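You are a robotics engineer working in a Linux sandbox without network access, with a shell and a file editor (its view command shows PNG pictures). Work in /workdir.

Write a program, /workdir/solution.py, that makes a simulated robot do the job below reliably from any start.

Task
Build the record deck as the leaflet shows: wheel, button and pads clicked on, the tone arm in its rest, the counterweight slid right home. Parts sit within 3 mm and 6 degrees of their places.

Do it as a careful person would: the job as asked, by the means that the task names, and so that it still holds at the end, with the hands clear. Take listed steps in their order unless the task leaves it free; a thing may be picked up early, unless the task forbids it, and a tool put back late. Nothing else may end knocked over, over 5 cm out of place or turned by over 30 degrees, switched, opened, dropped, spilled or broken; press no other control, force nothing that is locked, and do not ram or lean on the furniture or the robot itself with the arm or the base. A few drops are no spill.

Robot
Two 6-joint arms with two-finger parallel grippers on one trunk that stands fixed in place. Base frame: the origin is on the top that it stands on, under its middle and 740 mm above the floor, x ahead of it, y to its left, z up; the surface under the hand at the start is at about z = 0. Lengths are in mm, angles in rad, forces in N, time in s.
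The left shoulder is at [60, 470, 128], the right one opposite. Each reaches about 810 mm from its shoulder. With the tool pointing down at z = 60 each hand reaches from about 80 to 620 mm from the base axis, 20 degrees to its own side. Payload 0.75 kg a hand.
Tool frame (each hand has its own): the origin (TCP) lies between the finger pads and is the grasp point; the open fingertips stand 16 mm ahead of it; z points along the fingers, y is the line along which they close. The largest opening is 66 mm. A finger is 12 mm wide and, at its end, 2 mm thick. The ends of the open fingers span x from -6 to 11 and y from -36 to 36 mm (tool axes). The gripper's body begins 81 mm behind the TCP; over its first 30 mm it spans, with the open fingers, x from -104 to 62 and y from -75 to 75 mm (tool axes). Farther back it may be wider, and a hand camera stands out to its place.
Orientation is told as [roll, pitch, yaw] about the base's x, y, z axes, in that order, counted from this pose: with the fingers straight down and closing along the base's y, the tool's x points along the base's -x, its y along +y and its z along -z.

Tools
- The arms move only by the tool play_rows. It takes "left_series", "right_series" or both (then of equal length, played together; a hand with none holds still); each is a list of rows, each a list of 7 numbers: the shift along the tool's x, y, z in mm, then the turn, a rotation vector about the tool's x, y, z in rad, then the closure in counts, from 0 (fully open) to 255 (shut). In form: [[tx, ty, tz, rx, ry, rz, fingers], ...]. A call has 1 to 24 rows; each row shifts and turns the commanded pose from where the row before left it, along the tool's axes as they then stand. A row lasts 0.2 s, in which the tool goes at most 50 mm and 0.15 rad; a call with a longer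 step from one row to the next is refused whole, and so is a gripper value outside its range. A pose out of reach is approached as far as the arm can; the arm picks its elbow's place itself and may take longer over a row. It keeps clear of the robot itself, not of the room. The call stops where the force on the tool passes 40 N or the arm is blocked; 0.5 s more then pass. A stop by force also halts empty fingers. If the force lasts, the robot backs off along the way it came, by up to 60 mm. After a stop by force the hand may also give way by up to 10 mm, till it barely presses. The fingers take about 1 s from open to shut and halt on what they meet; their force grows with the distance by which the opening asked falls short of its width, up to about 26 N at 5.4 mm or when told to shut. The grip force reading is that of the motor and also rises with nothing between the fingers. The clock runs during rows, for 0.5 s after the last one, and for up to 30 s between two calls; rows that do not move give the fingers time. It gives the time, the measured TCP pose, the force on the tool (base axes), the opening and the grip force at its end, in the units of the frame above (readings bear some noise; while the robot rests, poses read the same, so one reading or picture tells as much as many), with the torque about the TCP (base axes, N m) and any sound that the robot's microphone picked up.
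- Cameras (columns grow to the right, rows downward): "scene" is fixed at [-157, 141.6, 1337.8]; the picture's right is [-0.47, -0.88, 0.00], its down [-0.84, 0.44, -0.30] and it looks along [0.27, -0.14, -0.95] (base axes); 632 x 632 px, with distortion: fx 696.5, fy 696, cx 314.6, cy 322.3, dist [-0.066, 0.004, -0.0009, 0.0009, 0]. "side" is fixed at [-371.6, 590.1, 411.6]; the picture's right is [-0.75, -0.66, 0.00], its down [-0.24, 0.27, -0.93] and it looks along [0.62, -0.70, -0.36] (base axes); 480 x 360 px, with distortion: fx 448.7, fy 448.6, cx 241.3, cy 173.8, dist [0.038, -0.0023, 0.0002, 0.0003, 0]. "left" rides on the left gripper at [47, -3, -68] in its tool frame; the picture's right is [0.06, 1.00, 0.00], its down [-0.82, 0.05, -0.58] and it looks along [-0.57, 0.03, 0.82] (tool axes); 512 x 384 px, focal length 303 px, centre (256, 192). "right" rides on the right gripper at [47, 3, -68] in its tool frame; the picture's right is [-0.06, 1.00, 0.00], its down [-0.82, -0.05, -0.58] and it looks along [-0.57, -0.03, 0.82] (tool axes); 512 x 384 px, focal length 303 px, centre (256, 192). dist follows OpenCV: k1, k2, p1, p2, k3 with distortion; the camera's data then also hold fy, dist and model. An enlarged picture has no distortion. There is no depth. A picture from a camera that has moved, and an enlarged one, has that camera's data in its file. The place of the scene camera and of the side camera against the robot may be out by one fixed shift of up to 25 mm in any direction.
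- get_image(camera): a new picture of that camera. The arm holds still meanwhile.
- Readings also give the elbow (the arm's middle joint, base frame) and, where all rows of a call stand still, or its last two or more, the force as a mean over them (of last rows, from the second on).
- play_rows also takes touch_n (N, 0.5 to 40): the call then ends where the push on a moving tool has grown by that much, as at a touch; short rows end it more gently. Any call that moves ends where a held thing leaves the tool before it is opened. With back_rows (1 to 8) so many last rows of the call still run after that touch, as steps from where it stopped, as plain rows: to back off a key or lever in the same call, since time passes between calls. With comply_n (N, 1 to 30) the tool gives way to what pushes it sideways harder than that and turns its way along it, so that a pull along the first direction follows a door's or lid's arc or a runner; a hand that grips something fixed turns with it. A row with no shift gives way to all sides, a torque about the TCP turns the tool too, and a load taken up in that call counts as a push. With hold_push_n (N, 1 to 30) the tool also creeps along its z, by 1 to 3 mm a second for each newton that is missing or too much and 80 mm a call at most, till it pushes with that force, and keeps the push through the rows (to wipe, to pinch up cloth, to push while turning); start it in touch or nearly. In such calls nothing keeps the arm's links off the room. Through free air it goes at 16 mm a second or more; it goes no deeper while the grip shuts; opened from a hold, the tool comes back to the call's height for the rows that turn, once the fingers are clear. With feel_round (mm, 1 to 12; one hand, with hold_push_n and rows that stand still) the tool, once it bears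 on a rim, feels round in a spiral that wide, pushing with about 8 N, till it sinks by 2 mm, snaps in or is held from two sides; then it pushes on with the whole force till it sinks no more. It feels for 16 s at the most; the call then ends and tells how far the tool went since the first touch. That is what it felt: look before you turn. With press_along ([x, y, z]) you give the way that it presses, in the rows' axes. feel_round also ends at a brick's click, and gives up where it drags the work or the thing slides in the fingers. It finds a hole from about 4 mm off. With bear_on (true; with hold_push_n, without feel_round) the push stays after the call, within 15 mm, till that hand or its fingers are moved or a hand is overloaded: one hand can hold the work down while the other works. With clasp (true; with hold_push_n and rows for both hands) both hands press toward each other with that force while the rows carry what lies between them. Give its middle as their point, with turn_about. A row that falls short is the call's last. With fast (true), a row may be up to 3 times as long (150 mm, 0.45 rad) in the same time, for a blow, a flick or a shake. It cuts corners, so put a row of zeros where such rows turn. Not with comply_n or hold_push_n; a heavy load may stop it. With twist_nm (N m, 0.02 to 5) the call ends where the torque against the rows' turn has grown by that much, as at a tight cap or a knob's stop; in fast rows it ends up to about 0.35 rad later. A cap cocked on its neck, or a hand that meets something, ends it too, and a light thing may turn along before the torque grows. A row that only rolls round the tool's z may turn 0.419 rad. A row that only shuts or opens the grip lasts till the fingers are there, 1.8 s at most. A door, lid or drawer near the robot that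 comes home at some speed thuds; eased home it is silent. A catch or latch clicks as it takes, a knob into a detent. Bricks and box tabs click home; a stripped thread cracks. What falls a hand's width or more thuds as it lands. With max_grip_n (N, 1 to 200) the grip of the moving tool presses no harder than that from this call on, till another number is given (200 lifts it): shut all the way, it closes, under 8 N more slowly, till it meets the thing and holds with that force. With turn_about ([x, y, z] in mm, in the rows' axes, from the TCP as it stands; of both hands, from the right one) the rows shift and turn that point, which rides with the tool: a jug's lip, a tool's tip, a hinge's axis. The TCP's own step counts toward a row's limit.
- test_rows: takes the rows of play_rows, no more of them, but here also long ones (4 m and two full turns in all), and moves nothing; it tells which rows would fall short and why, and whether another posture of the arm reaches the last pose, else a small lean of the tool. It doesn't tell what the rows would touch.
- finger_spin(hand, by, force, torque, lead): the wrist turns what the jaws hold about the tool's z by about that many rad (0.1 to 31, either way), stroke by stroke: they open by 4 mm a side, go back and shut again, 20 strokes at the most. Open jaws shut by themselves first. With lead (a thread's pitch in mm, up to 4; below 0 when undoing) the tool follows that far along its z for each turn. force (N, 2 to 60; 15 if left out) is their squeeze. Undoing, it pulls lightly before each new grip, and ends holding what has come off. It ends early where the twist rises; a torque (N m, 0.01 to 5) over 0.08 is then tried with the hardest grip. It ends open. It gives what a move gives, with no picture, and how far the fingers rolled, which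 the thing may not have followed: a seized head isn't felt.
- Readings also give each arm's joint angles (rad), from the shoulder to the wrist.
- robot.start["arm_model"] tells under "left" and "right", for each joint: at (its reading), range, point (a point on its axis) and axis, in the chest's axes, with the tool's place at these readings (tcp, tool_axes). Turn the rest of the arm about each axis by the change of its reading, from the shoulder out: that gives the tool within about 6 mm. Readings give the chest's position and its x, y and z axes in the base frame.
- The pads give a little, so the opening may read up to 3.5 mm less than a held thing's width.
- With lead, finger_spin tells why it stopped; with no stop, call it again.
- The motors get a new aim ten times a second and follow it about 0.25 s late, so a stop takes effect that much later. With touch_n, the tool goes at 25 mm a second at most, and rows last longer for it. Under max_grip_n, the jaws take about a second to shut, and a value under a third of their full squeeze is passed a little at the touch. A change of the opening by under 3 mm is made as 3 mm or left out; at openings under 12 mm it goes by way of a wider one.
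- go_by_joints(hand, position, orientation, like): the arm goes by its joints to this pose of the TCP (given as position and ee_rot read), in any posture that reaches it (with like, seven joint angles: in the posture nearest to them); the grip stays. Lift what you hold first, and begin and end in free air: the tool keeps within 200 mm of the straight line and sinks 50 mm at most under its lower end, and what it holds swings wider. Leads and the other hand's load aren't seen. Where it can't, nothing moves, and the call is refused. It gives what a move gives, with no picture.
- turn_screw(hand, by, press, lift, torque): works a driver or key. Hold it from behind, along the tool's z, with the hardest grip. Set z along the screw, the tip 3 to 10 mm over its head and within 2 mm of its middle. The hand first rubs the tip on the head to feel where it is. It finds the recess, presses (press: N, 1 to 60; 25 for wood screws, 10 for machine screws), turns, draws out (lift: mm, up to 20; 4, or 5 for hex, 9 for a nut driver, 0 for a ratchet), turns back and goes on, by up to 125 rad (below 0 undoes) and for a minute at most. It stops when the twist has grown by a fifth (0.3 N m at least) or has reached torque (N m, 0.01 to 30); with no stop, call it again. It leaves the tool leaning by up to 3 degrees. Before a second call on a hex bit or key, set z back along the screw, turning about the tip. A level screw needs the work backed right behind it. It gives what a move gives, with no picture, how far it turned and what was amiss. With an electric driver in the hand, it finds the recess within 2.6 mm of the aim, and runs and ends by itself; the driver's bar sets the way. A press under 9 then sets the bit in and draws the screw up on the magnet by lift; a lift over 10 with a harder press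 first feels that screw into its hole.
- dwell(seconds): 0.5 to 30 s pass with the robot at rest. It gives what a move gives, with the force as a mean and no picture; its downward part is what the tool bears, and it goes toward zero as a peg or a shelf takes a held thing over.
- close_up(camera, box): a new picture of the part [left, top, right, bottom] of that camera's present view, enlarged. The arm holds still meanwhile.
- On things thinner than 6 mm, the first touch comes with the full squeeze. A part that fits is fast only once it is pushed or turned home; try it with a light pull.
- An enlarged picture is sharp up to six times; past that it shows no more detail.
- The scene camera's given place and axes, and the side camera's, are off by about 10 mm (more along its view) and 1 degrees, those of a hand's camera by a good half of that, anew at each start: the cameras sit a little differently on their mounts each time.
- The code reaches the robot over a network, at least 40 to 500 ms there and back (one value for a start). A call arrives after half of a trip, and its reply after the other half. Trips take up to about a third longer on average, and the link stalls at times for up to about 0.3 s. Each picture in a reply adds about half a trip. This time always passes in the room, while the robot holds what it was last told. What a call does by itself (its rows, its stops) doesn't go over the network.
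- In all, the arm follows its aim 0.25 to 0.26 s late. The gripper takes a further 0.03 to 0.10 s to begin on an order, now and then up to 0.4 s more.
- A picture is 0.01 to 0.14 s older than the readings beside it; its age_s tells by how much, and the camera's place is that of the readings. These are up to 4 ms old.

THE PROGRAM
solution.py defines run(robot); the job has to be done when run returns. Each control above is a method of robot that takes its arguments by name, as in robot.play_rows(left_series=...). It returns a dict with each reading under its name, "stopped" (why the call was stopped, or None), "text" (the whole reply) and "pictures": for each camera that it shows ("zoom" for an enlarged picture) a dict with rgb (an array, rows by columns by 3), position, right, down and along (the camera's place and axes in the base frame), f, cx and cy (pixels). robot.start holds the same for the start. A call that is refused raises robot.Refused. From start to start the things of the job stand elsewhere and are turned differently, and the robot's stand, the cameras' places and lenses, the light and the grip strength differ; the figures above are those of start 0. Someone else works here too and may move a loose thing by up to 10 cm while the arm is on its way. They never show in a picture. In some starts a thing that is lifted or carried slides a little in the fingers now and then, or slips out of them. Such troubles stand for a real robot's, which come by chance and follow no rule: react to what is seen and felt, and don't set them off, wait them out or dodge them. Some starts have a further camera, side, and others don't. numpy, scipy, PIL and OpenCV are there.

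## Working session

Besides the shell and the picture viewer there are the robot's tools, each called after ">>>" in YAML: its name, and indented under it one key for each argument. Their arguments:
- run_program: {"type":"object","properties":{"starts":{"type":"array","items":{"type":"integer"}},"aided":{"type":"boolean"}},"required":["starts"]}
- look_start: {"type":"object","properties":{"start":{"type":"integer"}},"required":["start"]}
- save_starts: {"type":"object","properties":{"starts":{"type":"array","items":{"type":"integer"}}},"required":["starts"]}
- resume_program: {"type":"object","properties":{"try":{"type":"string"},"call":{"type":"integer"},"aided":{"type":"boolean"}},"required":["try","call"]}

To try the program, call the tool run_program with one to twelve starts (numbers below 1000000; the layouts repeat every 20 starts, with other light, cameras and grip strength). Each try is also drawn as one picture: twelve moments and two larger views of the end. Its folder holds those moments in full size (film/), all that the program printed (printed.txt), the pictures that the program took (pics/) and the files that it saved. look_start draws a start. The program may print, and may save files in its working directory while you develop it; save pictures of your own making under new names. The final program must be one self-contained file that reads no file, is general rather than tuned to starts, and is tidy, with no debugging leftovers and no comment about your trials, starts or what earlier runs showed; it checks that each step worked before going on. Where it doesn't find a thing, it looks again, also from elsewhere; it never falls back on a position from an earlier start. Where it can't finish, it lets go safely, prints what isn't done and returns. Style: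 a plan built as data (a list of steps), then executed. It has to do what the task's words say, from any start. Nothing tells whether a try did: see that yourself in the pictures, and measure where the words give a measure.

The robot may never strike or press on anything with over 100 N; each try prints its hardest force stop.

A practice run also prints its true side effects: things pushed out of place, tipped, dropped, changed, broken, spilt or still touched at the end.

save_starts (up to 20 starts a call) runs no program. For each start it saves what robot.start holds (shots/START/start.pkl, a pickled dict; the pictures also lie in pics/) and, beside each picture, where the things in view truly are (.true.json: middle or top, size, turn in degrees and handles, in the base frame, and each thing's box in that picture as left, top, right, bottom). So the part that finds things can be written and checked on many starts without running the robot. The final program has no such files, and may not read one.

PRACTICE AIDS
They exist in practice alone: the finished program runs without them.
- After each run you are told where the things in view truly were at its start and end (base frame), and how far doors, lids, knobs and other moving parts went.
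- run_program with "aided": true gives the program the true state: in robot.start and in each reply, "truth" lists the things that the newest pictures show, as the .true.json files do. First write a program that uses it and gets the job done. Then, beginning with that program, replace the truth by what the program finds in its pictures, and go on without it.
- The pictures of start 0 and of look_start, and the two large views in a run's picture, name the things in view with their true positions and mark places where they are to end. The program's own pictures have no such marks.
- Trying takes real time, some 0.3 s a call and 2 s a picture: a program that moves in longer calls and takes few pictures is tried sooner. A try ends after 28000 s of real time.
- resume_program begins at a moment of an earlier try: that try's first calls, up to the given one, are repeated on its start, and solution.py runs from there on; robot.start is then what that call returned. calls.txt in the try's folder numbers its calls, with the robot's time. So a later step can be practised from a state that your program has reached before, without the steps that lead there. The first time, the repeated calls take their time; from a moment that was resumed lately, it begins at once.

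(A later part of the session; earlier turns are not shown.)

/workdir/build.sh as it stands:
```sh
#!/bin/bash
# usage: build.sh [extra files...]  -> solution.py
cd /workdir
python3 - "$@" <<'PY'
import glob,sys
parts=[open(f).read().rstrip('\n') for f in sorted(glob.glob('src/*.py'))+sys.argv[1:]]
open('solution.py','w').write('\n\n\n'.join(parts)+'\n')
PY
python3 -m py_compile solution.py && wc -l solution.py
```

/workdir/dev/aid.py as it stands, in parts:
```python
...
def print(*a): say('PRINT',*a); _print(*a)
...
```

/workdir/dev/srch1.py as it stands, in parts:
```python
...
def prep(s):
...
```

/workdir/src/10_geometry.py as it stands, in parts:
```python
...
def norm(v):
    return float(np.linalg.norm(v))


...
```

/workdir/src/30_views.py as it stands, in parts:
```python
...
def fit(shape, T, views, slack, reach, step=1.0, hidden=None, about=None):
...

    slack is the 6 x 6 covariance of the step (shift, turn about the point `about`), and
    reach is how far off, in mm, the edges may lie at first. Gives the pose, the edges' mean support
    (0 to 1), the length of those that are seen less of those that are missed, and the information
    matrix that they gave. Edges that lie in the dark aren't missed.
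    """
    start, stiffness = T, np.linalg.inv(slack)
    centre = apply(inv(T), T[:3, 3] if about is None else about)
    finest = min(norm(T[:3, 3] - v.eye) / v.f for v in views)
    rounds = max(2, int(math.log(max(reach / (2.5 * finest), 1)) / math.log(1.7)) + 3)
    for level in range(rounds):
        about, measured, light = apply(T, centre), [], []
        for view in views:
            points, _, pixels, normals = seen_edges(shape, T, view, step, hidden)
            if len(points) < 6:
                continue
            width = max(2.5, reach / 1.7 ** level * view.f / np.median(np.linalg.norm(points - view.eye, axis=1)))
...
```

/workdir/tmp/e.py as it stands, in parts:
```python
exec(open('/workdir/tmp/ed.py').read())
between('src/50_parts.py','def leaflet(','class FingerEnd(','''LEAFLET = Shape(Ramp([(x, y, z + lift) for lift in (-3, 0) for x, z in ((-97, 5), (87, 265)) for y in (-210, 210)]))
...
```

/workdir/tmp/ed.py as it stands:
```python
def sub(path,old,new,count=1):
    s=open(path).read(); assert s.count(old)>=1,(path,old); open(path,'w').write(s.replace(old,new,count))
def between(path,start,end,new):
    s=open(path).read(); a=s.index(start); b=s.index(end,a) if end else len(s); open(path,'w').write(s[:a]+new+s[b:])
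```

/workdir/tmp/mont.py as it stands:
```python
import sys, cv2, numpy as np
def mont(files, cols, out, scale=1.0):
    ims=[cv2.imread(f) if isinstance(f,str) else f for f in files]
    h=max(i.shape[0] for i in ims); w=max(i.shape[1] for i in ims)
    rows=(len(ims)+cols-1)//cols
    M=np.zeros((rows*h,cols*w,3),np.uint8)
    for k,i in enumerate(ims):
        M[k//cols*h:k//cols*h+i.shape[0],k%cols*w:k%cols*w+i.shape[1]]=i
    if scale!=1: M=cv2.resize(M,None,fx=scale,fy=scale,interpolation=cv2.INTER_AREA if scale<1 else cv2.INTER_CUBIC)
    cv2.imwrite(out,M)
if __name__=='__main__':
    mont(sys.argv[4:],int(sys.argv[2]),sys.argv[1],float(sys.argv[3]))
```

```bash
cd /workdir && cat src/70_grasps.py src/40_kinematics.py dev/trace.py
```

```text
# ---------------------------------------------------------------- how the parts can be held

FINGER_MIDDLE, PAD_MIDDLE, PAD_END = 3.7, 3.0, 14.8
LEANS = [sign * angle * DEG for angle in (0, 12, 24, 34, 42, 50, 60, 75, 90, 105, 120, 130, 138, 146, 160, 180)
         for sign in ((1, -1) if 0 < angle < 180 else (1,))]
ANY_TURN = [pose(rotation=turn(Z * k * 15 * DEG)) for k in range(24)]
HALF_TURNS = ANY_TURN[::12]
STEEPEST = 58 * DEG
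HOVER = 55.0
CAMERA_PLACE = np.array([47.0, 0, -68])
ROOM_COST = {18: 0.0, 11: 0.2, 7: 0.6, 4: 1.6, 2: 4.5}

Grasp = collections.namedtuple("Grasp", "tool width cost")
Hold = collections.namedtuple("Hold", "cost part q opening short")
Carry = collections.namedtuple("Carry", "cost hand grasp take leave")


class Kind:
    """A kind of part.

    Its grips are (width, from z, to z[, place]) of the lines along which the pads may touch it, its crown is
    (opening, z) for fingertips that press it home, its rests are the tilts at which it lies on a level top,
    and its turns are those that leave it the same.
    """

    def __init__(self, shape, grips, crown, rests, turns=ANY_TURN, two_ended=False):
        self.shape, self.grips, self.crown, self.turns, self.two_ended = shape, grips, crown, turns, two_ended
        self.rests = [self.resting(tilt * DEG) for tilt in rests]
        self.is_round = turns is ANY_TURN
        self.middle = (shape.corners.min(axis=0) + shape.corners.max(axis=0)) / 2 * (Z if self.is_round else 1)

    def resting(self, tilt):
        T = pose(rotation=turn(Y * tilt))
        corners = apply(T, self.shape.corners)
        return shifted(T, -np.r_[corners[:, :2].mean(axis=0), corners[:, 2].min()])

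    def aliases(self, T):
        """The poses that leave the part as it is at T; the first has its y axis level."""
        if self.is_round and abs(T[2, 2]) < 0.995:
            level = unit(np.cross(Z, T[:3, 2]))
            T = pose(T[:3, 3], np.c_[np.cross(level, T[:3, 2]), level, T[:3, 2]])
        ends = [T, T @ pose(2 * self.middle, turn(Y * math.pi))] if self.two_ended else [T]
        return [end @ spin for end in ends for spin in self.turns]

    def doubt(self, tool, width):
        """How badly, in mm, the hand's camera tells the sideways place of the part's end in a grasp."""
        eye = apply(tool, CAMERA_PLACE)
        points, tangents = self.shape.outline(eye, 1.5)
        seen = ~fingers(width - 2).hides(apply(inv(tool), points), CAMERA_PLACE)
        pull = np.cross(tangents[seen], unit(points[seen] - eye))
        rows = np.c_[pull, np.cross(points[seen], pull)] / 0.25
        covariance = np.linalg.inv(rows.T @ rows + np.linalg.inv(spread(2, 3 * DEG)))
        return math.sqrt(covariance[0, 0] + covariance[1, 1])

    def grasps(self):
        """Poses of the tool in the part's frame, the firmest first."""
        found, leans = {}, LEANS if len(self.rests) > 1 or abs(self.rests[0][2, 2]) < 0.9 else LEANS[:5]
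        for width, low, high, *place in self.grips:
            place = place[0] if place else np.eye(4)
            line = np.outer(np.arange(low + 0.25, high, 0.5), Z)
            skin = np.vstack([solid.skin(step)[0] for solid, step in zip(fingers(width + 1).solids, (2, 2, 4, 4))])
            for lean, bite, level in itertools.product(leans, (3.5, 6, 9, 14), np.linspace(low, high, 7)[1:-1]):
                tool = pose(level * Z, turn(Y * lean) @ TOOL_DOWN) @ pose((-PAD_MIDDLE, 0, bite - PAD_END))
                x, _, z = apply(inv(tool), line).T
                held = 0.5 * ((abs(x - PAD_MIDDLE) < 5.5) & (z > -8) & (z < PAD_END - 1)).sum()
                tool = place @ tool
                key = (round(lean, 2), *np.round(tool[:3, 3] / 2.5), *np.round(tool[:3, 1]))
                if held >= 5 and key not in found and self.shape.depth(apply(tool, skin)).max() < 0:
                    found[key] = Grasp(tool, width, 36 / min(held, 18) + 2 / bite + 6 * self.doubt(tool, width))
        return sorted(found.values(), key=lambda grasp: grasp.cost)


KINDS = {
    "bearing": Kind(BEARING, [(24, 22, 31), (15.8, 1, 21)], (15, 31), (0, 80.5, 180)),
    "spindle": Kind(SPINDLE, [(7, 41, 71), (20, 31, 39)], (13, 39), (90,)),
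    "wheel": Kind(WHEEL, [(23, 16, 29.5)], (8, 30), (0, 90, 180)),
    "button": Kind(BUTTON, [(26, 0, 15.5)], (8, 17), (0, 90, 180)),
    "platter": Kind(PLATTER, [(15, 0, 13.8, pose((27, 0, 0)) @ half) for half in HALF_TURNS], (22, 14), (0,), THIRDS),
    "pad": Kind(PAD, [(22, 0, 10.5)], (8, 12), (0, 90, 180)),
    "rest": Kind(REST, [(17, 56, 72)], (12, 72), (90,), HALF_TURNS),
    "pillar": Kind(PILLAR, [(18, 30, 60)], (12, 60), (95.4,)),
    "tone arm": Kind(TONE_ARM, [(22, 0, 18.5, half) for half in HALF_TURNS], (8, 20), (0,), [np.eye(4)]),
    "weight": Kind(WEIGHT, [(22.8, 0, 12)], None, (0, 90), two_ended=True),
}


def strain(q):
    """A cost for working in a posture that is nearly stretched, nearly singular or near a joint's end."""
    elbow, wrist, room = q[2] / DEG, abs(q[4]) / DEG, joint_room(q) / DEG
    return max(0, 65 - elbow) ** 2 / 150 + max(0, 30 - wrist) / 8 + max(0, 14 - room) / 4


class Station:
    """Some poses of a part, at one of which it is to be taken or, given the way out, to be left.

    The hand may let go of it as far as leeway short of its place. Holds like the shunned ones cost more.
    """

    def __init__(self, poses, relief, way_out=None, leeway=0, shunned=()):
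        self.poses, self.relief, self.way_out, self.leeway, self.shunned = poses, relief, way_out, leeway, shunned
        self.holds = {}

    def hold(self, hand, grasp):
        """The cheapest way for a hand to have the part here in this grasp, or None."""
        key = hand.name, grasp.tool.tobytes()
        if key not in self.holds:
            best = None
            for part in self.poses:
                best = self.hold_at(hand, grasp, part, best.cost if best else math.inf) or best
            self.holds[key] = best
        return self.holds[key]

    def hold_at(self, hand, grasp, part, limit):
        tool, way_out = part @ grasp.tool, self.way_out
        lean = angle_between(tool[:3, 2], -Z)
        q = hand.posture(tool) if lean < STEEPEST else None
        if q is None:
            return None
        cost = strain(q) + (lean / (35 * DEG)) ** 2 + 0.1 * abs(q[3]) + 0.05 * abs(q[5])
        cost += 3 * sum(abs(q - other).max() < 20 * DEG for other in self.shunned)
        if way_out is not None:
            cost += max(0, 80 - steering(jacobian(hand.name, q), way_out)[1]) / 12
        if cost >= limit:
            return None
        back = -HOVER * tool[:3, 2]
        ends = [hand.posture(shifted(tool, way), q) for way in (back, 40 * (Z if way_out is None else way_out))]
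        if any(end is None for end in ends) or self.relief.gap(link_points(hand.name, q), 18) < 10:
            return None
        cost += 0.3 * sum(strain(end) for end in ends)
        ways = [0.2 * back, 0.5 * back, back]
        if way_out is None:
            choices = [(grasp.width + extra, 0, price) for extra, price in ((18, 0), (12, 0.4), (8, 1.5))]
        else:
            choices = [(grasp.width + 9, short, 0.25 * short) for short in range(0, int(self.leeway) + 1, 2)]
            ways += [12 * way_out, 30 * way_out]
        best = None
        for opening, short, price in choices:
            if cost + price >= limit:
                break
            points = apply(tool, gripper_points(round(opening))) + (short * way_out if short else 0)
            room = self.relief.room(points, 1.5)
            room = room and min(room, self.relief.room(np.vstack([points + way for way in ways]), 1.5))
            if room and cost + price + ROOM_COST[room] < limit:
                limit = cost + price + ROOM_COST[room]
                best = Hold(limit, part, q, opening, short)
        return best


def best_carry(hands, kind, source, target, limit=math.inf):
    """The cheapest way, under a limit, to bring a part from one station to another in one grasp, or None."""
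    best = None
    for grasp, hand in itertools.product(kind.grasps, hands):
        if grasp.cost >= limit:
            break
        take = source.hold(hand, grasp)
        leave = take and grasp.cost + take.cost < limit and target.hold(hand, grasp)
        if leave and grasp.cost + take.cost + leave.cost < limit:
            limit = grasp.cost + take.cost + leave.cost
            best = Carry(limit, hand, grasp, take, leave)
    return best


def free_spots(relief, hand, radius, count=2):
    """Level places on the table or the boards with room for a part, the best for this hand first."""
    disc = np.array([r * turn(Z * a)[:, 0] for r in (0, 0.5, 1) for a in np.arange(16) * math.pi / 8])
    rated = []
    for x, y in itertools.product(range(110, 441, 15), range(-480, 481, 15)):
        spot = np.array([x, y, 0.0])
        reach = norm((spot - SHOULDER[hand.name])[:2])
        floor = relief.under(spot + radius * disc, 2)
        if 250 < reach < 480 and floor.max() < 12 and np.ptp(floor) < 2 and np.ptp(relief.under(spot + radius * disc, 7)) < 2:
            crowd = sum(np.minimum(relief.under(spot + r * disc, 18), 90).mean() for r in (60, 120))
            rated.append((crowd + abs(reach - 360) / 10, x, y, floor.max()))
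    spots = []
    for _, *spot in sorted(rated):
        if len(spots) < count and all(norm(other - spot) > 90 for other in spots):
            spots.append(np.array(spot))
    return spots


def stopovers(relief, hand, kind):
    """Poses in which a part could be set down."""
    radius = 6 + max(np.hypot(*apply(rest, kind.shape.corners)[:, :2].T).max() for rest in kind.rests)
    return [pose(spot, turn(Z * yaw)) @ rest for spot in free_spots(relief, hand, radius) for rest in kind.rests
            for yaw in (np.arange(12) * 30 * DEG if abs(rest[2, 2]) < 0.99 or not kind.is_round else [0])]


def best_detour(hands, kind, source, target, limit):
    """The first carry of the cheapest way by a stopover; failing that, of one that at least sets the part free."""
    best, stops = None, [T for hand in hands for T in stopovers(source.relief, hand, kind)]
    for T in stops:
        onward = best_carry(hands, kind, Station(kind.aliases(T), source.relief), target, limit - 3)
        first = onward and best_carry(hands, kind, source, Station(kind.aliases(T), source.relief, Z, 4), limit - onward.cost)
        if first:
            best, limit = first, first.cost + onward.cost
    if best is None and limit == math.inf:
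        best = best_carry(hands, kind, source, Station([A for T in stops for A in kind.aliases(T)], source.relief, Z, 4))
    return best
# ---------------------------------------------------------------- the arms' kinematics

SHOULDER = {"left": np.array([60.0, 470, 128]), "right": np.array([60.0, -470, 128])}
JOINT_AXES = (Z, Y, Y, Z, Y, Z)
LINKS = np.array([[0, 0, 0], [59.5, 0, 300], [0, 0, 200], [0, 0, 100], [0, 0, 105], [0, 0, 94.9]])
JOINT_RANGE = np.array([[-175, 175], [-104, 70], [2, 178], [-175, 175], [-105, 126], [-175, 175]]) * DEG
TOOL_DOWN = np.diag([-1.0, 1.0, -1.0])
LINK_WEIGHTS = np.array([0, 0.8, 0.33, 0.4, 0.12, 0.55]) * 9.81e-3
LINK_MIDDLES = np.array([0, 0.7, 0.5, 0.5, 0.5, -0.3])
SAG = np.array([0, 0.21, 0.11, 0.95, 0.47, 0]) * DEG
FRICTION = np.array([0.17, 0.55, 0.48, 0.17, 0.27, 0.22]) * DEG
FRICTION_UNDER_LOAD = np.array([0, 0.09, 0, 0, 0, 0]) * DEG
STIFFNESS = np.array([3, 3.5, 7, 1.35, 2.5, 1.25]) / DEG


def chain(hand, q):
    """The six joints' places and axes, and the tool's pose."""
    p, R, places, axes = SHOULDER[hand], np.eye(3), [], []
    for angle, axis, link in zip(q, JOINT_AXES, LINKS):
        places.append(p)
        axes.append(R @ axis)
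        R = R @ turn(axis * angle)
        p = p + R @ link
    return np.array(places), np.array(axes), pose(p, R)


def jacobian(hand, q):
    places, axes, T = chain(hand, q)
    return np.c_[np.cross(axes, T[:3, 3] - places), axes].T


def postures(hand, T):
    """The elbow-up joint angles (two wrist flips) that put the tool at T; none if out of reach."""
    wrist = T[:3, 3] - T[:3, 2] * LINKS[4:, 2].sum() - SHOULDER[hand]
    upper, fore, bend = norm(LINKS[1]), LINKS[2:4, 2].sum(), math.atan2(LINKS[1, 0], LINKS[1, 2])
    cosine = (wrist @ wrist - upper ** 2 - fore ** 2) / (2 * upper * fore)
    if abs(cosine) > 0.995:
        return []
    elbow = math.acos(cosine)
    waist = math.atan2(wrist[1], wrist[0])
    shoulder = (math.atan2(math.hypot(wrist[0], wrist[1]), wrist[2]) - bend
                - math.atan2(fore * math.sin(elbow), upper + fore * cosine))
    M = (turn(Z * waist) @ turn(Y * (shoulder + elbow + bend))).T @ T[:3, :3]
    roll, pitch = math.atan2(M[1, 2], M[0, 2]), math.acos(float(np.clip(M[2, 2], -1, 1)))
    spin = math.atan2(M[2, 1], -M[2, 0])
    return [np.array([waist, shoulder, elbow + bend, wrap(roll + flip), math.cos(flip) * pitch, wrap(spin + flip)])
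            for flip in (0, math.pi)]


def joint_room(q):
    """The least distance of any joint from its end."""
    return float(np.minimum(q - JOINT_RANGE[:, 0], JOINT_RANGE[:, 1] - q).min())


def told_pose(reply, hand):
    return pose(reply[hand + "_position"], Rotation.from_euler("xyz", reply[hand + "_ee_rot"]).as_matrix() @ TOOL_DOWN)


def joint_signs(hand):
    return np.array([-1, 1, 1, -1, 1, -1]) if hand == "left" else np.ones(6)


def told_joints(reply, hand):
    return np.delete(np.array(reply[hand + "_joint angles"], float), 2) * joint_signs(hand)


def joints_at(hand, T, near):
    """The joint angles for T that lie nearest to some others (those themselves if T is out of reach)."""
    return min(postures(hand, T) or [near], key=lambda q: norm(q - near))


def slack_band(hand, q):
    """The middle and the half width of the band in which a joint's aim can lie without moving it."""
    places, axes, T = chain(hand, q)
    middles = places + (np.vstack([places[1:], T[:3, 3]]) - places) * LINK_MIDDLES[:, None]
    levers = np.array([LINK_WEIGHTS[j:] @ (middles[j:] - places[j]) for j in range(6)])
    torques = axes[:, 1] * levers[:, 0] - axes[:, 0] * levers[:, 1]
    return -SAG * torques, FRICTION + FRICTION_UNDER_LOAD * abs(torques)


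def steering(levers, axis):
    """Two light joints that steer a point across an axis, and the least lever that they have."""
    across = levers[:3] - np.outer(axis, axis @ levers[:3])
    pairs = [(pair, np.linalg.svd(across[:, pair], compute_uv=False)[-1]) for pair in ([3, 4], [0, 4], [0, 3])]
    return pairs[0] if pairs[0][1] > 85 else max(pairs, key=lambda pair: pair[1])
# dev only: logging, snapshots, checkpoints
import pickle, time, os, sys, traceback, json
np.set_printoptions(precision=1,suppress=True,linewidth=200)
U6=np.array([1,1,1,DEG,DEG,DEG])
_LOG=open('log.txt','w',buffering=1); _D=[0]; _R=[None]; _FITS=[]; _N=[0]
CFG=json.load(open('/workdir/dev/cfg.json'))
def say(*a): _LOG.write(' '*_D[0]+' '.join(str(x) for x in a)+'\n')
def fmt(v): return '('+' '.join('%.1f'%x for x in v)+')'
class Spy:
    def __init__(s,robot): s.r=robot; s.start=robot.start; s.Refused=robot.Refused; s.n=0; s.log=[]; s.truth={}; s.clock=0; _R[0]=s
    def __getattr__(s,name):
        f=getattr(s.r,name)
        def call(**kw):
            r=f(**kw); s.n+=1; s.clock=r.get('clock',s.clock)
            s.log.append((name,kw,{k:v for k,v in r.items() if k not in('pictures',)}))
            extra=' '.join(l for l in r['text'].split('\n') if not l.startswith(('left_','right_','chest','clock','left joints','right joints','truth','stops so far'))).strip()
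            if extra and name not in('get_image','close_up'): say('#',s.n,name,'|',extra[:300])
            return r
        return call
_fit=fit
def fit(shape,T,views,*a,**k):
    r=_fit(shape,T,views,*a,**k); _FITS.append((shape,T,views,r)); return r
def snap(v,items,tag,hidden=None):
    im=np.clip(255*(v.rgb[:,:,::-1]/255)**.75,0,255).astype(np.uint8).copy()
    for shape,T in items:
        for p in seen_edges(shape,T,v,.5)[2]: x,y=np.round(p).astype(int); im[y,x]=(255,0,255)
    _N[0]+=1; n='v%03d_%s'%(_N[0],tag.replace(' ','')); cv2.putText(im,n,(4,14),0,.5,(0,255,255),1); cv2.imwrite(n+'.jpg',im)
    if CFG.get('pkl'): pickle.dump((tag,v.rgb.astype(np.uint8),v.f,v.centre,v.camera,v.covered,[T for _,T in items],getattr(v,'tool',None)),open(n+'.pkl','wb'))
def traced(cls,name,post=None,shot=False):
    f=getattr(cls,name)
    def g(self,*a,**k):
        n0=len(_FITS); r=None; err=''
        _D[0]+=1
        try: r=f(self,*a,**k); return r
        except Setback as e: err='!! '+str(e)[:80]; raise
        finally:
            _D[0]-=1; extra=''
            if shot and len(_FITS)>n0:
                k_=[i for i,x in enumerate(_FITS[n0:]) if x[3] is r]; sh,T0,vs,(T,s,ev,_)=_FITS[n0+k_[0]] if k_ else max(_FITS[n0:],key=lambda x:x[3][2]); extra='s%.2f%s d%s'%(s,' h%d'%k_[0] if k_ else '',fmt(difference(T,_FITS[n0][1])/U6))
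                tag=getattr(getattr(self,'part',None) or a[0],'name','')
                for v in vs: snap(v,[(sh,T)],tag+'_'+name)
                extra+=' v%d'%_N[0]; del _FITS[n0:]
            try: p=post(self,r,*a,**k) if post else ''
            except Exception as e: p='(post %s)'%e
            say(name,'#%d'%_R[0].n,extra,p,err)
    setattr(cls,name,g)
def _end(h,goal): return fmt(apply(inv(goal),h.held[:3,3]))+' rot'+fmt(turn_of(inv(goal)@h.held)/DEG)
def _F(h): return 'F'+fmt(h.reply[h.name+'_ft_force'])
traced(Shop,'confirm',shot=True); traced(Shop,'refit',lambda s,r,t,*a:'rot'+fmt(turn_of(t.T)/DEG),shot=True)
traced(Fitter,'inspect',lambda s,r,h,**k:'open %.1f'%h.opening,shot=True)
traced(Fitter,'standing_out',lambda s,r,h:str(r if r is None else round(r,1)),shot=True)
traced(Fitter,'take',lambda s,r,c:'%s cost %.1f lean %.0f w%.0f op%.0f short%d tool%s'%(c.hand.name,c.cost,angle_between(c.grasp.tool[:3,2],-Z)/DEG,c.grasp.width,c.take.opening,c.leave.short,fmt(c.grasp.tool[:3,3])))
traced(Fitter,'set_down'); traced(Fitter,'press'); traced(Fitter,'press_braced'); traced(Fitter,'approach',lambda s,r,t,*a:'%s cost %.1f q%s'%(t.hand.name,t.cost,fmt(t.take.q/DEG))); traced(Fitter,'squeeze'); traced(Shop,'face')
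traced(Fitter,'slip_on',lambda s,r,h,g:'%s %s %s'%(r,_path(h,h.load_pose,s.mouth@g),_F(h)))
_E=[]; _ease=Hand.ease
def _ease2(s,change,loose,rows=6,bend=0.):
    try: _ease(s,change,loose,rows,bend)
    finally: _E.append((s.tool,float(norm(np.linalg.pinv(s.levers(s.tool[:3,3])[:3].T)@(bend*STIFFNESS)))*1e3))
Hand.ease=_ease2
def _path(s,rider,goal):
    o=' '.join(fmt(apply(inv(goal),(T@rider)[:3,3]))+('%.0f'%F if F else '') for T,F in _E); del _E[:]; return o
traced(Hand,'settle',lambda s,r,rider,g,*a:_path(s,rider,g))
traced(Hand,'drive',lambda s,r,rider,g,*a:_path(s,rider,g)+' '+_F(s))
_wo=Calibration.work_out
def _wo2(s): r=_wo(s); say('cal',s.solve(),[h.name for h in r]); del _FITS[:]; return r
Calibration.work_out=_wo2
_let=Fitter.let_go
def _let_go(s,h,o):
    if h.load: say('let go at',_end(h,s.seat),_F(h))
    _let(s,h,o)
_drive=Hand.drive
def _drive2(s,*a):
    r=_drive(s,*a)
    if CFG.get('drivepic'): snap(s.look(),[],'driven')
    return r
Hand.drive=_drive2
Fitter.let_go=_let_go
def checkpoint(shop,tag):
    st=dict(things={k:t.T for k,t in shop.bench.items()},seated=shop.bench.seated,hands=[{k:getattr(h,k) for k in('flaws','told_mount','aim','closure','trim')} for h in shop.hands],call=_R[0].n+CFG.get('base',0))
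    pickle.dump(st,open('ck_%s.pkl'%tag.replace(' ',''),'wb')); say('== CHECKPOINT',tag,'call',st['call'],'clock',_R[0].clock)
def run(robot):
    robot=Spy(robot); t0=time.time()
    try: experiment(robot)
    except Exception: say(traceback.format_exc()); print('FAILED',traceback.format_exc()[-300:])
    pickle.dump(robot.log,open('calls.pkl','wb')); say('calls',robot.n,'real',time.time()-t0,'cpu',time.process_time())
```

```bash
cd /workdir && cat tmp/t.py && cat dev/lib.py | head -60
```

```text
__name__='x'; exec(open('/workdir/dev/srch1.py').read())
samples=collections.defaultdict(list); TR={}
for s in STARTS:
    D,th,big,views=prep(s); S=Search(big,views); out=[]; TR[s]={}
    for n,t in th.items():
        if t in big: continue
        K=kind_of(n); m=apply(t.T,K.middle)
        f=max((S.measured(K,nudged(t.T,np.r_[0,0,0,0,0,a*DEG],m)) for a in ((0,) if abs(t.T[2,2])>.999 else (0,90,180,270))),key=lambda f:f.evidence)
        out.append('%s %.0f/%.2f'%(n[:5],f.evidence,f.support)); TR[s][n]=(f.T,f.evidence,f.support)
        if f.support<.45: continue
        for v in views:
            ref=np.median(v.rgb[v.covered==0][::7][(lambda c:c[:,1]>c[:,0])(v.rgb[v.covered==0][::7])],axis=0)
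            for so in K.shape.solids:
                p,nn=so.skin(2.5); p,nn=apply(f.T,p),nn@f.T[:3,:3].T
                ok=((unit(v.eye-p)*nn).sum(1)>.45)&~K.shape.hides(apply(inv(f.T),p),apply(inv(f.T),v.eye))&v.shows(v.pixels(p))&~S.hidden(p,v.eye)
                if ok.sum()>10 and so.paint: samples[so.paint].append(np.c_[v.colours(v.pixels(p[ok])[None])[0],np.tile(ref,(ok.sum(),1))])
        for v in views:
            ref=np.median(v.rgb[v.covered==0][::7][(lambda c:c[:,1]>c[:,0])(v.rgb[v.covered==0][::7])],axis=0)
            for nm,T,pts in (('pine',th['right board'].T,np.random.uniform((-130,-100,8),(130,100,8),(30,3))),('walnut',th['plinth'].T,np.random.uniform((-90,-130,0),(90,130,0),(30,3))),('table',th['plinth'].T,np.random.uniform((-160,-300,-38),(-130,300,-38),(30,3)))):
                p=apply(T,pts); ok=v.shows(v.pixels(p))
                if ok.any(): samples[nm].append(np.c_[v.colours(v.pixels(p[ok])[None])[0],np.tile(ref,(ok.sum(),1))])
    print(s,' | '.join(out))
pickle.dump((dict(samples),TR),open('tmp/paint.pkl','wb'))
import glob, json, os, sys, pickle, time
import numpy as np, cv2
np.set_printoptions(precision=3,suppress=True,linewidth=170)
for _f in sorted(glob.glob('/workdir/src/*.py')):
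    exec(compile(open(_f).read(),_f,'exec'))
sys.path.insert(0,'/workdir/tmp')
from mont import mont
def loadpic(path):
    path=path[:-4] if path.endswith('.png') else path
    d=json.load(open(path+'.json')); d={k:(np.array(v) if isinstance(v,list) else v) for k,v in d.items()}
    d['rgb']=cv2.imread(path+'.png')[:,:,::-1].copy(); return d
def draw(view,items,scale=1,step=0.5):
    im=np.clip(view.rgb[:,:,::-1],0,255).astype(np.uint8).copy()
    if scale!=1: im=cv2.resize(im,None,fx=scale,fy=scale,interpolation=cv2.INTER_CUBIC)
    for it in items:
        shape,T=it[:2]; col=it[2] if len(it)>2 else (255,0,255)
        px=seen_edges(shape,T,view,step)[2]
        for p in px:
            x,y=np.round((p+.5)*scale-.5).astype(int); im[y,x]=col
    return im
def darkmask(view):
    g=cv2.GaussianBlur(view.rgb.max(2),(0,0),1.5)<45
    n,l,st,_=cv2.connectedComponentsWithStats(g.astype(np.uint8))
    m=np.isin(l,[i for i in range(1,n) if st[i,4]>4000]).astype(np.uint8)
    view.covered=cv2.dilate(m,np.ones((15,15),np.uint8))
def shape_fit(make,par,free,items,iters=6,step=0.7,width=3.0,slack=None,verbose=True,hidden=None):
    """items: list of [view(s),T]; jointly fits shape parameters and poses. make(par)->Shape"""
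    par=dict(par); slack=spread(20,0.2) if slack is None else slack; st=np.linalg.inv(slack)
    T0=[i[1].copy() for i in items]
    for it in range(iters):
        H=np.eye(len(free))*1.0; g=np.zeros(len(free)); keepers=[]; res=[]
        for item,Ta in zip(items,T0):
            st=np.linalg.inv(item[2] if len(item)>2 else slack)
            views,T=item[:2]; views=views if isinstance(views,list) else [views]
            A=st.copy(); B=np.zeros((6,len(free))); a=-st@difference(T,Ta)
            for view in views:
                eye=apply(inv(T),view.eye); ex=getattr(view,'extra',{})
                sh=make({**par,**ex}); others=[make({**par,**ex,k:par[k]+0.02}) for k in free]
                def raw(s):
                    ps=[x.outline(eye,step) for x in s.solids]; return [np.vstack(p) for p in zip(*ps)]
                P,Tn=raw(sh); seen=~sh.hides(P,eye)&(sh.depth(P)<0.06); P,Tn=P[seen],Tn[seen]
                W=apply(T,P); px,nn,keep=view.trace(W,Tn@T[:3,:3].T); P,Tn,W,px,nn=P[keep],Tn[keep],W[keep],px[keep],nn[keep]
                if len(P)<5: continue
                rows=edge_rows(view,W,nn,T[:3,3]); cols=[]
                from scipy.spatial import cKDTree
                for o in others:
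                    Q,_=raw(o); _,ix=cKDTree(Q).query(P); d=Q[ix]-P; d-=Tn*(d*Tn).sum(1)[:,None]
                    d[np.linalg.norm(d,axis=1)>0.06]=0
                    cols.append((rows[:,:3]*(d@T[:3,:3].T)).sum(1)/0.02)
                C=np.array(cols).T
                wd=width*(2 if it<iters//3 else 1)
                pl,sg=edge_peaks(view,px,nn,1.5*wd); w=sg*np.exp(-.5*(pl/(wd*.45))**2); tg=(w*pl).sum(1)/(w.sum(1)+1e-9); tr=w.max(1)/(w.max(1)+.25)
                A+=rows.T@(rows*tr[:,None]); B+=rows.T@(C*tr[:,None]); a+=rows.T@(tr*tg); H+=C.T@(C*tr[:,None]); g+=C.T@(tr*tg); res.append((tr*tg**2).sum()/tr.sum())
            Ai=np.linalg.inv(A); H-=B.T@Ai@B; g-=B.T@Ai@a; keepers.append((Ai,B,a))
        d=np.linalg.solve(H,g)
        for k,x in zip(free,d): par[k]+=x
        for item,(Ai,B,a) in zip(items,keepers): item[1]=nudged(item[1],Ai@(a-B@d))
    if verbose:
        sd=np.sqrt(np.diag(np.linalg.inv(H)))
        print('rms px',np.sqrt(np.mean(res)).round(3),' '.join(f'{k}={par[k]:.2f}({s:.2f})' for k,s in zip(free,sd)))
```

```bash
cd /workdir && ./build.sh && cat > tmp/v1.py <<'E'
exec(open('/workdir/dev/srch1.py').read().split("if __name__")[0])
ims=[]
for s in (21,28,35):
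    D,th,big,views=prep(s)
    ims.append(np.hstack([np.where(v.covered[...,None]>0,v.rgb*.4,v.rgb) for v in views[1:]]))
im=np.vstack([cv2.resize(i,(1024,512),interpolation=cv2.INTER_AREA) for i in ims])
cv2.imwrite('tmp/o.png',im[:,:,::-1])
E
python3 tmp/v1.py
```

```text
1920 solution.py[ WARN:0@5.009] global loadsave.cpp:1063 imwrite_ Unsupported depth image for selected encoder is fallbacked to CV_8U.
```

View /workdir/tmp/o.png

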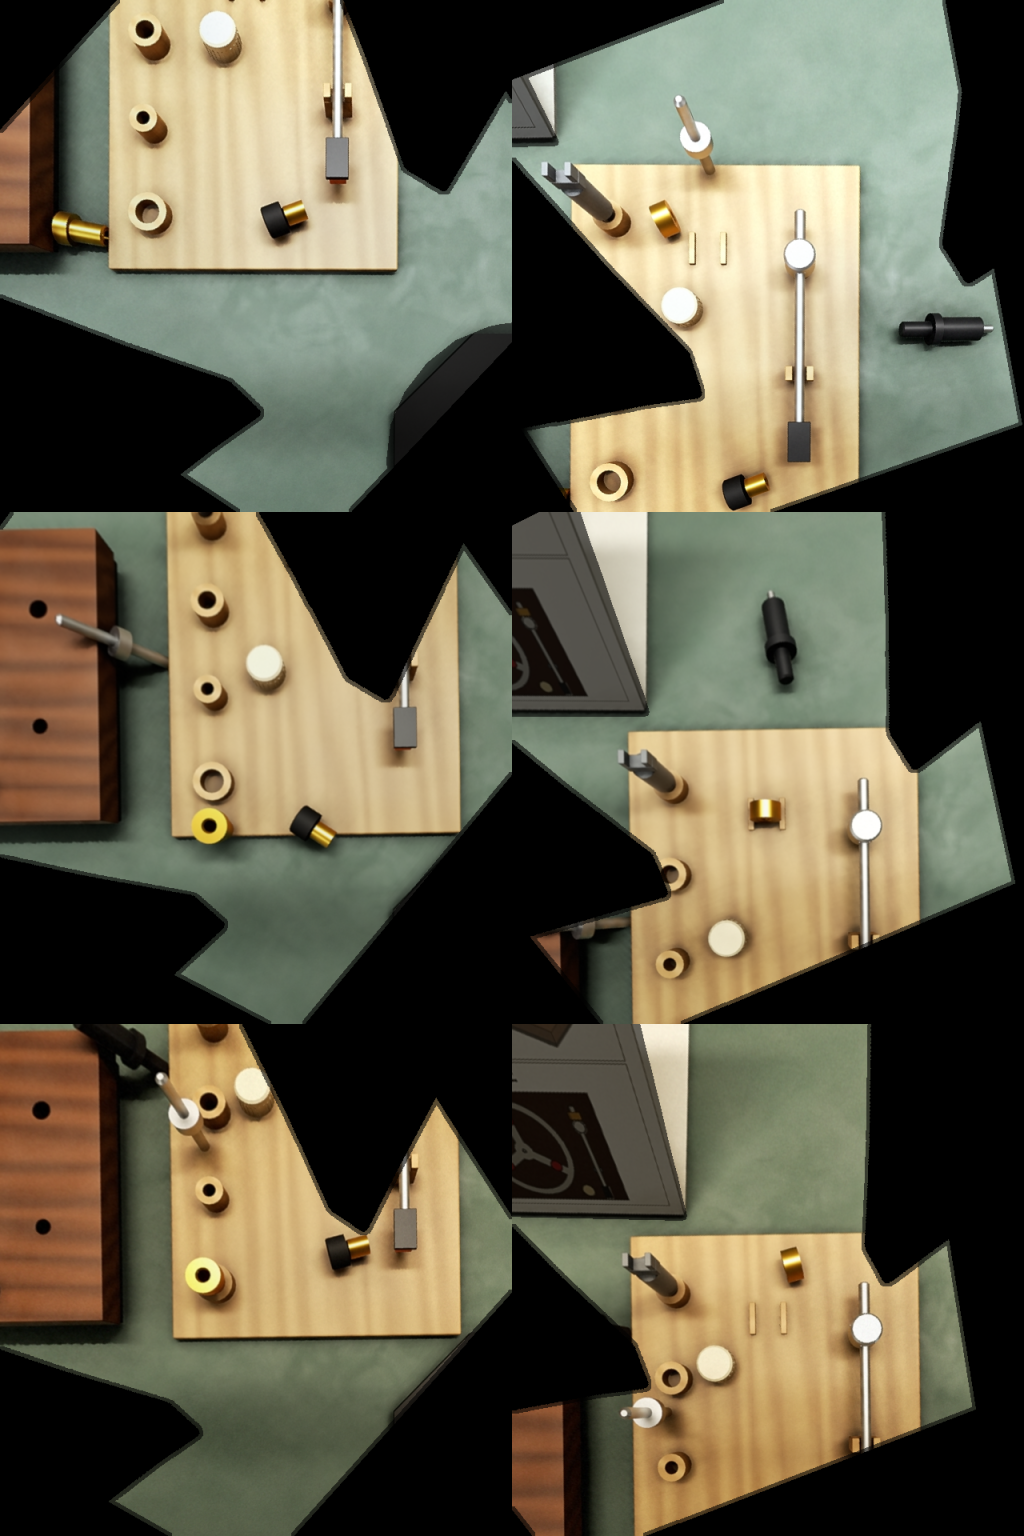

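```bash
cd /workdir && python3 - <<'E'
exec(open('/workdir/tmp/ed.py').read())
sub('src/30_views.py',"finest = min(norm(T[:3, 3] - v.eye) / v.f for v in views)","finest = min((norm(T[:3, 3] - v.eye) / v.f for v in views), default=1.0)")
E
time python3 tmp/t.py 2>&1 | cut -c1-220
```

```text
21 beari 105/0.68 | spind 124/0.75 | pilla 136/0.77 | rest 134/0.70 | weigh 69/0.70 | wheel 207/0.72 | butto 157/0.60 | pad 1 50/0.73 | pad 2 79/0.69 | pad 3 92/0.76
23 beari 73/0.64 | spind 94/0.66 | pilla 8/0.35 | rest 96/0.58 | weigh 116/0.62 | wheel 81/0.62 | butto 129/0.54 | pad 1 45/0.75 | pad 2 88/0.74 | pad 3 85/0.72
24 beari 81/0.55 | spind 60/0.56 | pilla 206/0.61 | rest 114/0.59 | weigh 76/0.74 | wheel 85/0.60 | butto 137/0.59 | pad 1 56/0.62 | pad 2 90/0.74 | pad 3 95/0.77
25 beari 96/0.63 | spind 0/0.00 | pilla 72/0.64 | rest 93/0.57 | weigh 66/0.66 | wheel 14/0.32 | butto 124/0.53 | pad 1 89/0.74 | pad 2 85/0.72 | pad 3 91/0.75
26 beari 96/0.61 | spind 50/0.63 | pilla 114/0.66 | rest 95/0.58 | weigh 74/0.74 | wheel 81/0.60 | butto 81/0.61 | pad 1 41/0.79 | pad 2 56/0.61 | pad 3 64/0.62
28 beari 75/0.67 | spind 53/0.41 | pilla 136/0.73 | rest 103/0.61 | weigh 54/0.60 | wheel 3/0.27 | butto 89/0.46 | pad 1 88/0.74 | pad 2 73/0.65 | pad 3 89/0.74
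29 beari 83/0.69 | spind 119/0.73 | pilla 0/0.00 | rest 111/0.62 | weigh 55/0.58 | wheel 93/0.75 | butto 129/0.54 | pad 1 84/0.72 | pad 2 91/0.75 | pad 3 66/0.67
31 beari 81/0.74 | spind 223/0.74 | pilla 216/0.77 | rest 110/0.63 | weigh 89/0.64 | wheel 89/0.70 | butto 155/0.63 | pad 1 70/0.64 | pad 2 88/0.73 | pad 3 92/0.75
32 beari 21/0.36 | spind 131/0.61 | pilla 127/0.68 | rest 100/0.60 | weigh 61/0.50 | wheel 104/0.71 | butto 87/0.45 | pad 1 65/0.67 | pad 2 95/0.77 | pad 3 98/0.79
35 beari 80/0.74 | spind 169/0.61 | pilla 16/0.34 | rest 109/0.62 | weigh 72/0.74 | wheel 70/0.69 | butto 122/0.56 | pad 1 88/0.74 | pad 2 78/0.68 | pad 3 70/0.69
38 beari 0/0.00 | spind 117/0.75 | pilla 204/0.62 | rest 106/0.62 | weigh 65/0.65 | wheel 80/0.72 | butto 145/0.58 | pad 1 72/0.65 | pad 2 0/0.00 | pad 3 80/0.69
39 beari 124/0.55 | spind 43/0.40 | pilla 183/0.72 | rest 115/0.64 | weigh 65/0.65 | wheel -1/0.25 | butto 171/0.63 | pad 1 0/0.00 | pad 2 66/0.62 | pad 3 84/0.72
real	0m38.646s
user	0m37.276s
sys	0m0.642s
```

```bash
cd /workdir && cat > tmp/p1.py <<'E'
import pickle,numpy as np,cv2
S,TR=pickle.load(open('tmp/paint.pkl','rb'))
col=dict(brass=(0,200,255),steel=(255,200,100),black=(120,120,120),cream=(255,255,255),red=(0,0,255),grey=(255,0,255),pine=(80,160,200),walnut=(40,70,150),table=(0,255,0))
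im=np.zeros((1024,1536,3),np.uint8)
np.set_printoptions(precision=2,suppress=True,linewidth=200)
for i,(k,v) in enumerate(S.items()):
    v=np.vstack(v); c=v[:,:3]+6; ref=v[:,3:]
    r=np.log(c[:,0]/c[:,1]); b=np.log(c[:,2]/c[:,1]); l=np.log(c[:,1]/ref[:,1])
    print('%-7s'%k,len(v),'r',np.percentile(r,(5,25,50,75,95)),'b',np.percentile(b,(5,25,50,75,95)),'l',np.percentile(l,(5,25,50,75,95)))
    ix=np.random.permutation(len(v))[:2500]
    for j in ix:
        cv2.circle(im,(int(200+r[j]*300),int(150-b[j]*300)),1,col[k],-1)
        cv2.circle(im,(int(1400+b[j]*300),int(200-l[j]*250)),1,col[k],-1)
    cv2.putText(im,k,(10,800+20*i),0,.6,col[k],1)
cv2.imwrite('tmp/o.png',im)
E
python3 tmp/p1.py
```

```text
brass   2093 r [0.01 0.13 0.34 0.55 0.78] b [-1.93 -1.67 -1.23 -0.91 -0.31] l [-1.24 -0.69 -0.15  0.49  0.77]
walnut  559 r [0.36 0.43 0.48 0.51 0.55] b [-0.5  -0.46 -0.42 -0.37 -0.29] l [-0.47 -0.25 -0.15 -0.08  0.02]
table   1990 r [-0.13 -0.1  -0.06 -0.04 -0.01] b [-0.25 -0.23 -0.2  -0.16 -0.09] l [-0.07  0.06  0.1   0.14  0.22]
pine    4486 r [0.06 0.14 0.18 0.23 0.35] b [-0.55 -0.44 -0.37 -0.31 -0.16] l [-0.56  0.13  0.32  0.48  0.63]
steel   868 r [-0.    0.02  0.05  0.16  0.4 ] b [-0.7  -0.24 -0.07 -0.03 -0.  ] l [-0.59 -0.05  0.33  0.55  0.89]
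black   1982 r [-0.03  0.08  0.14  0.24  0.56] b [-0.5  -0.24 -0.15 -0.09  0.  ] l [-2.56 -2.07 -1.4  -0.88 -0.45]
grey    1385 r [-0.03  0.05  0.1   0.2   0.35] b [-0.48 -0.28 -0.16 -0.09 -0.03] l [-1.19 -0.89 -0.49  0.03  0.28]
cream   2333 r [-0.01  0.01  0.03  0.08  0.4 ] b [-0.69 -0.2  -0.14 -0.1  -0.01] l [-0.52  0.38  0.58  0.69  0.91]
red     2203 r [1.   1.22 1.29 1.6  2.08] b [-0.39 -0.21 -0.16 -0.12 -0.07] l [-2.53 -1.25 -0.68 -0.62 -0.52]
```

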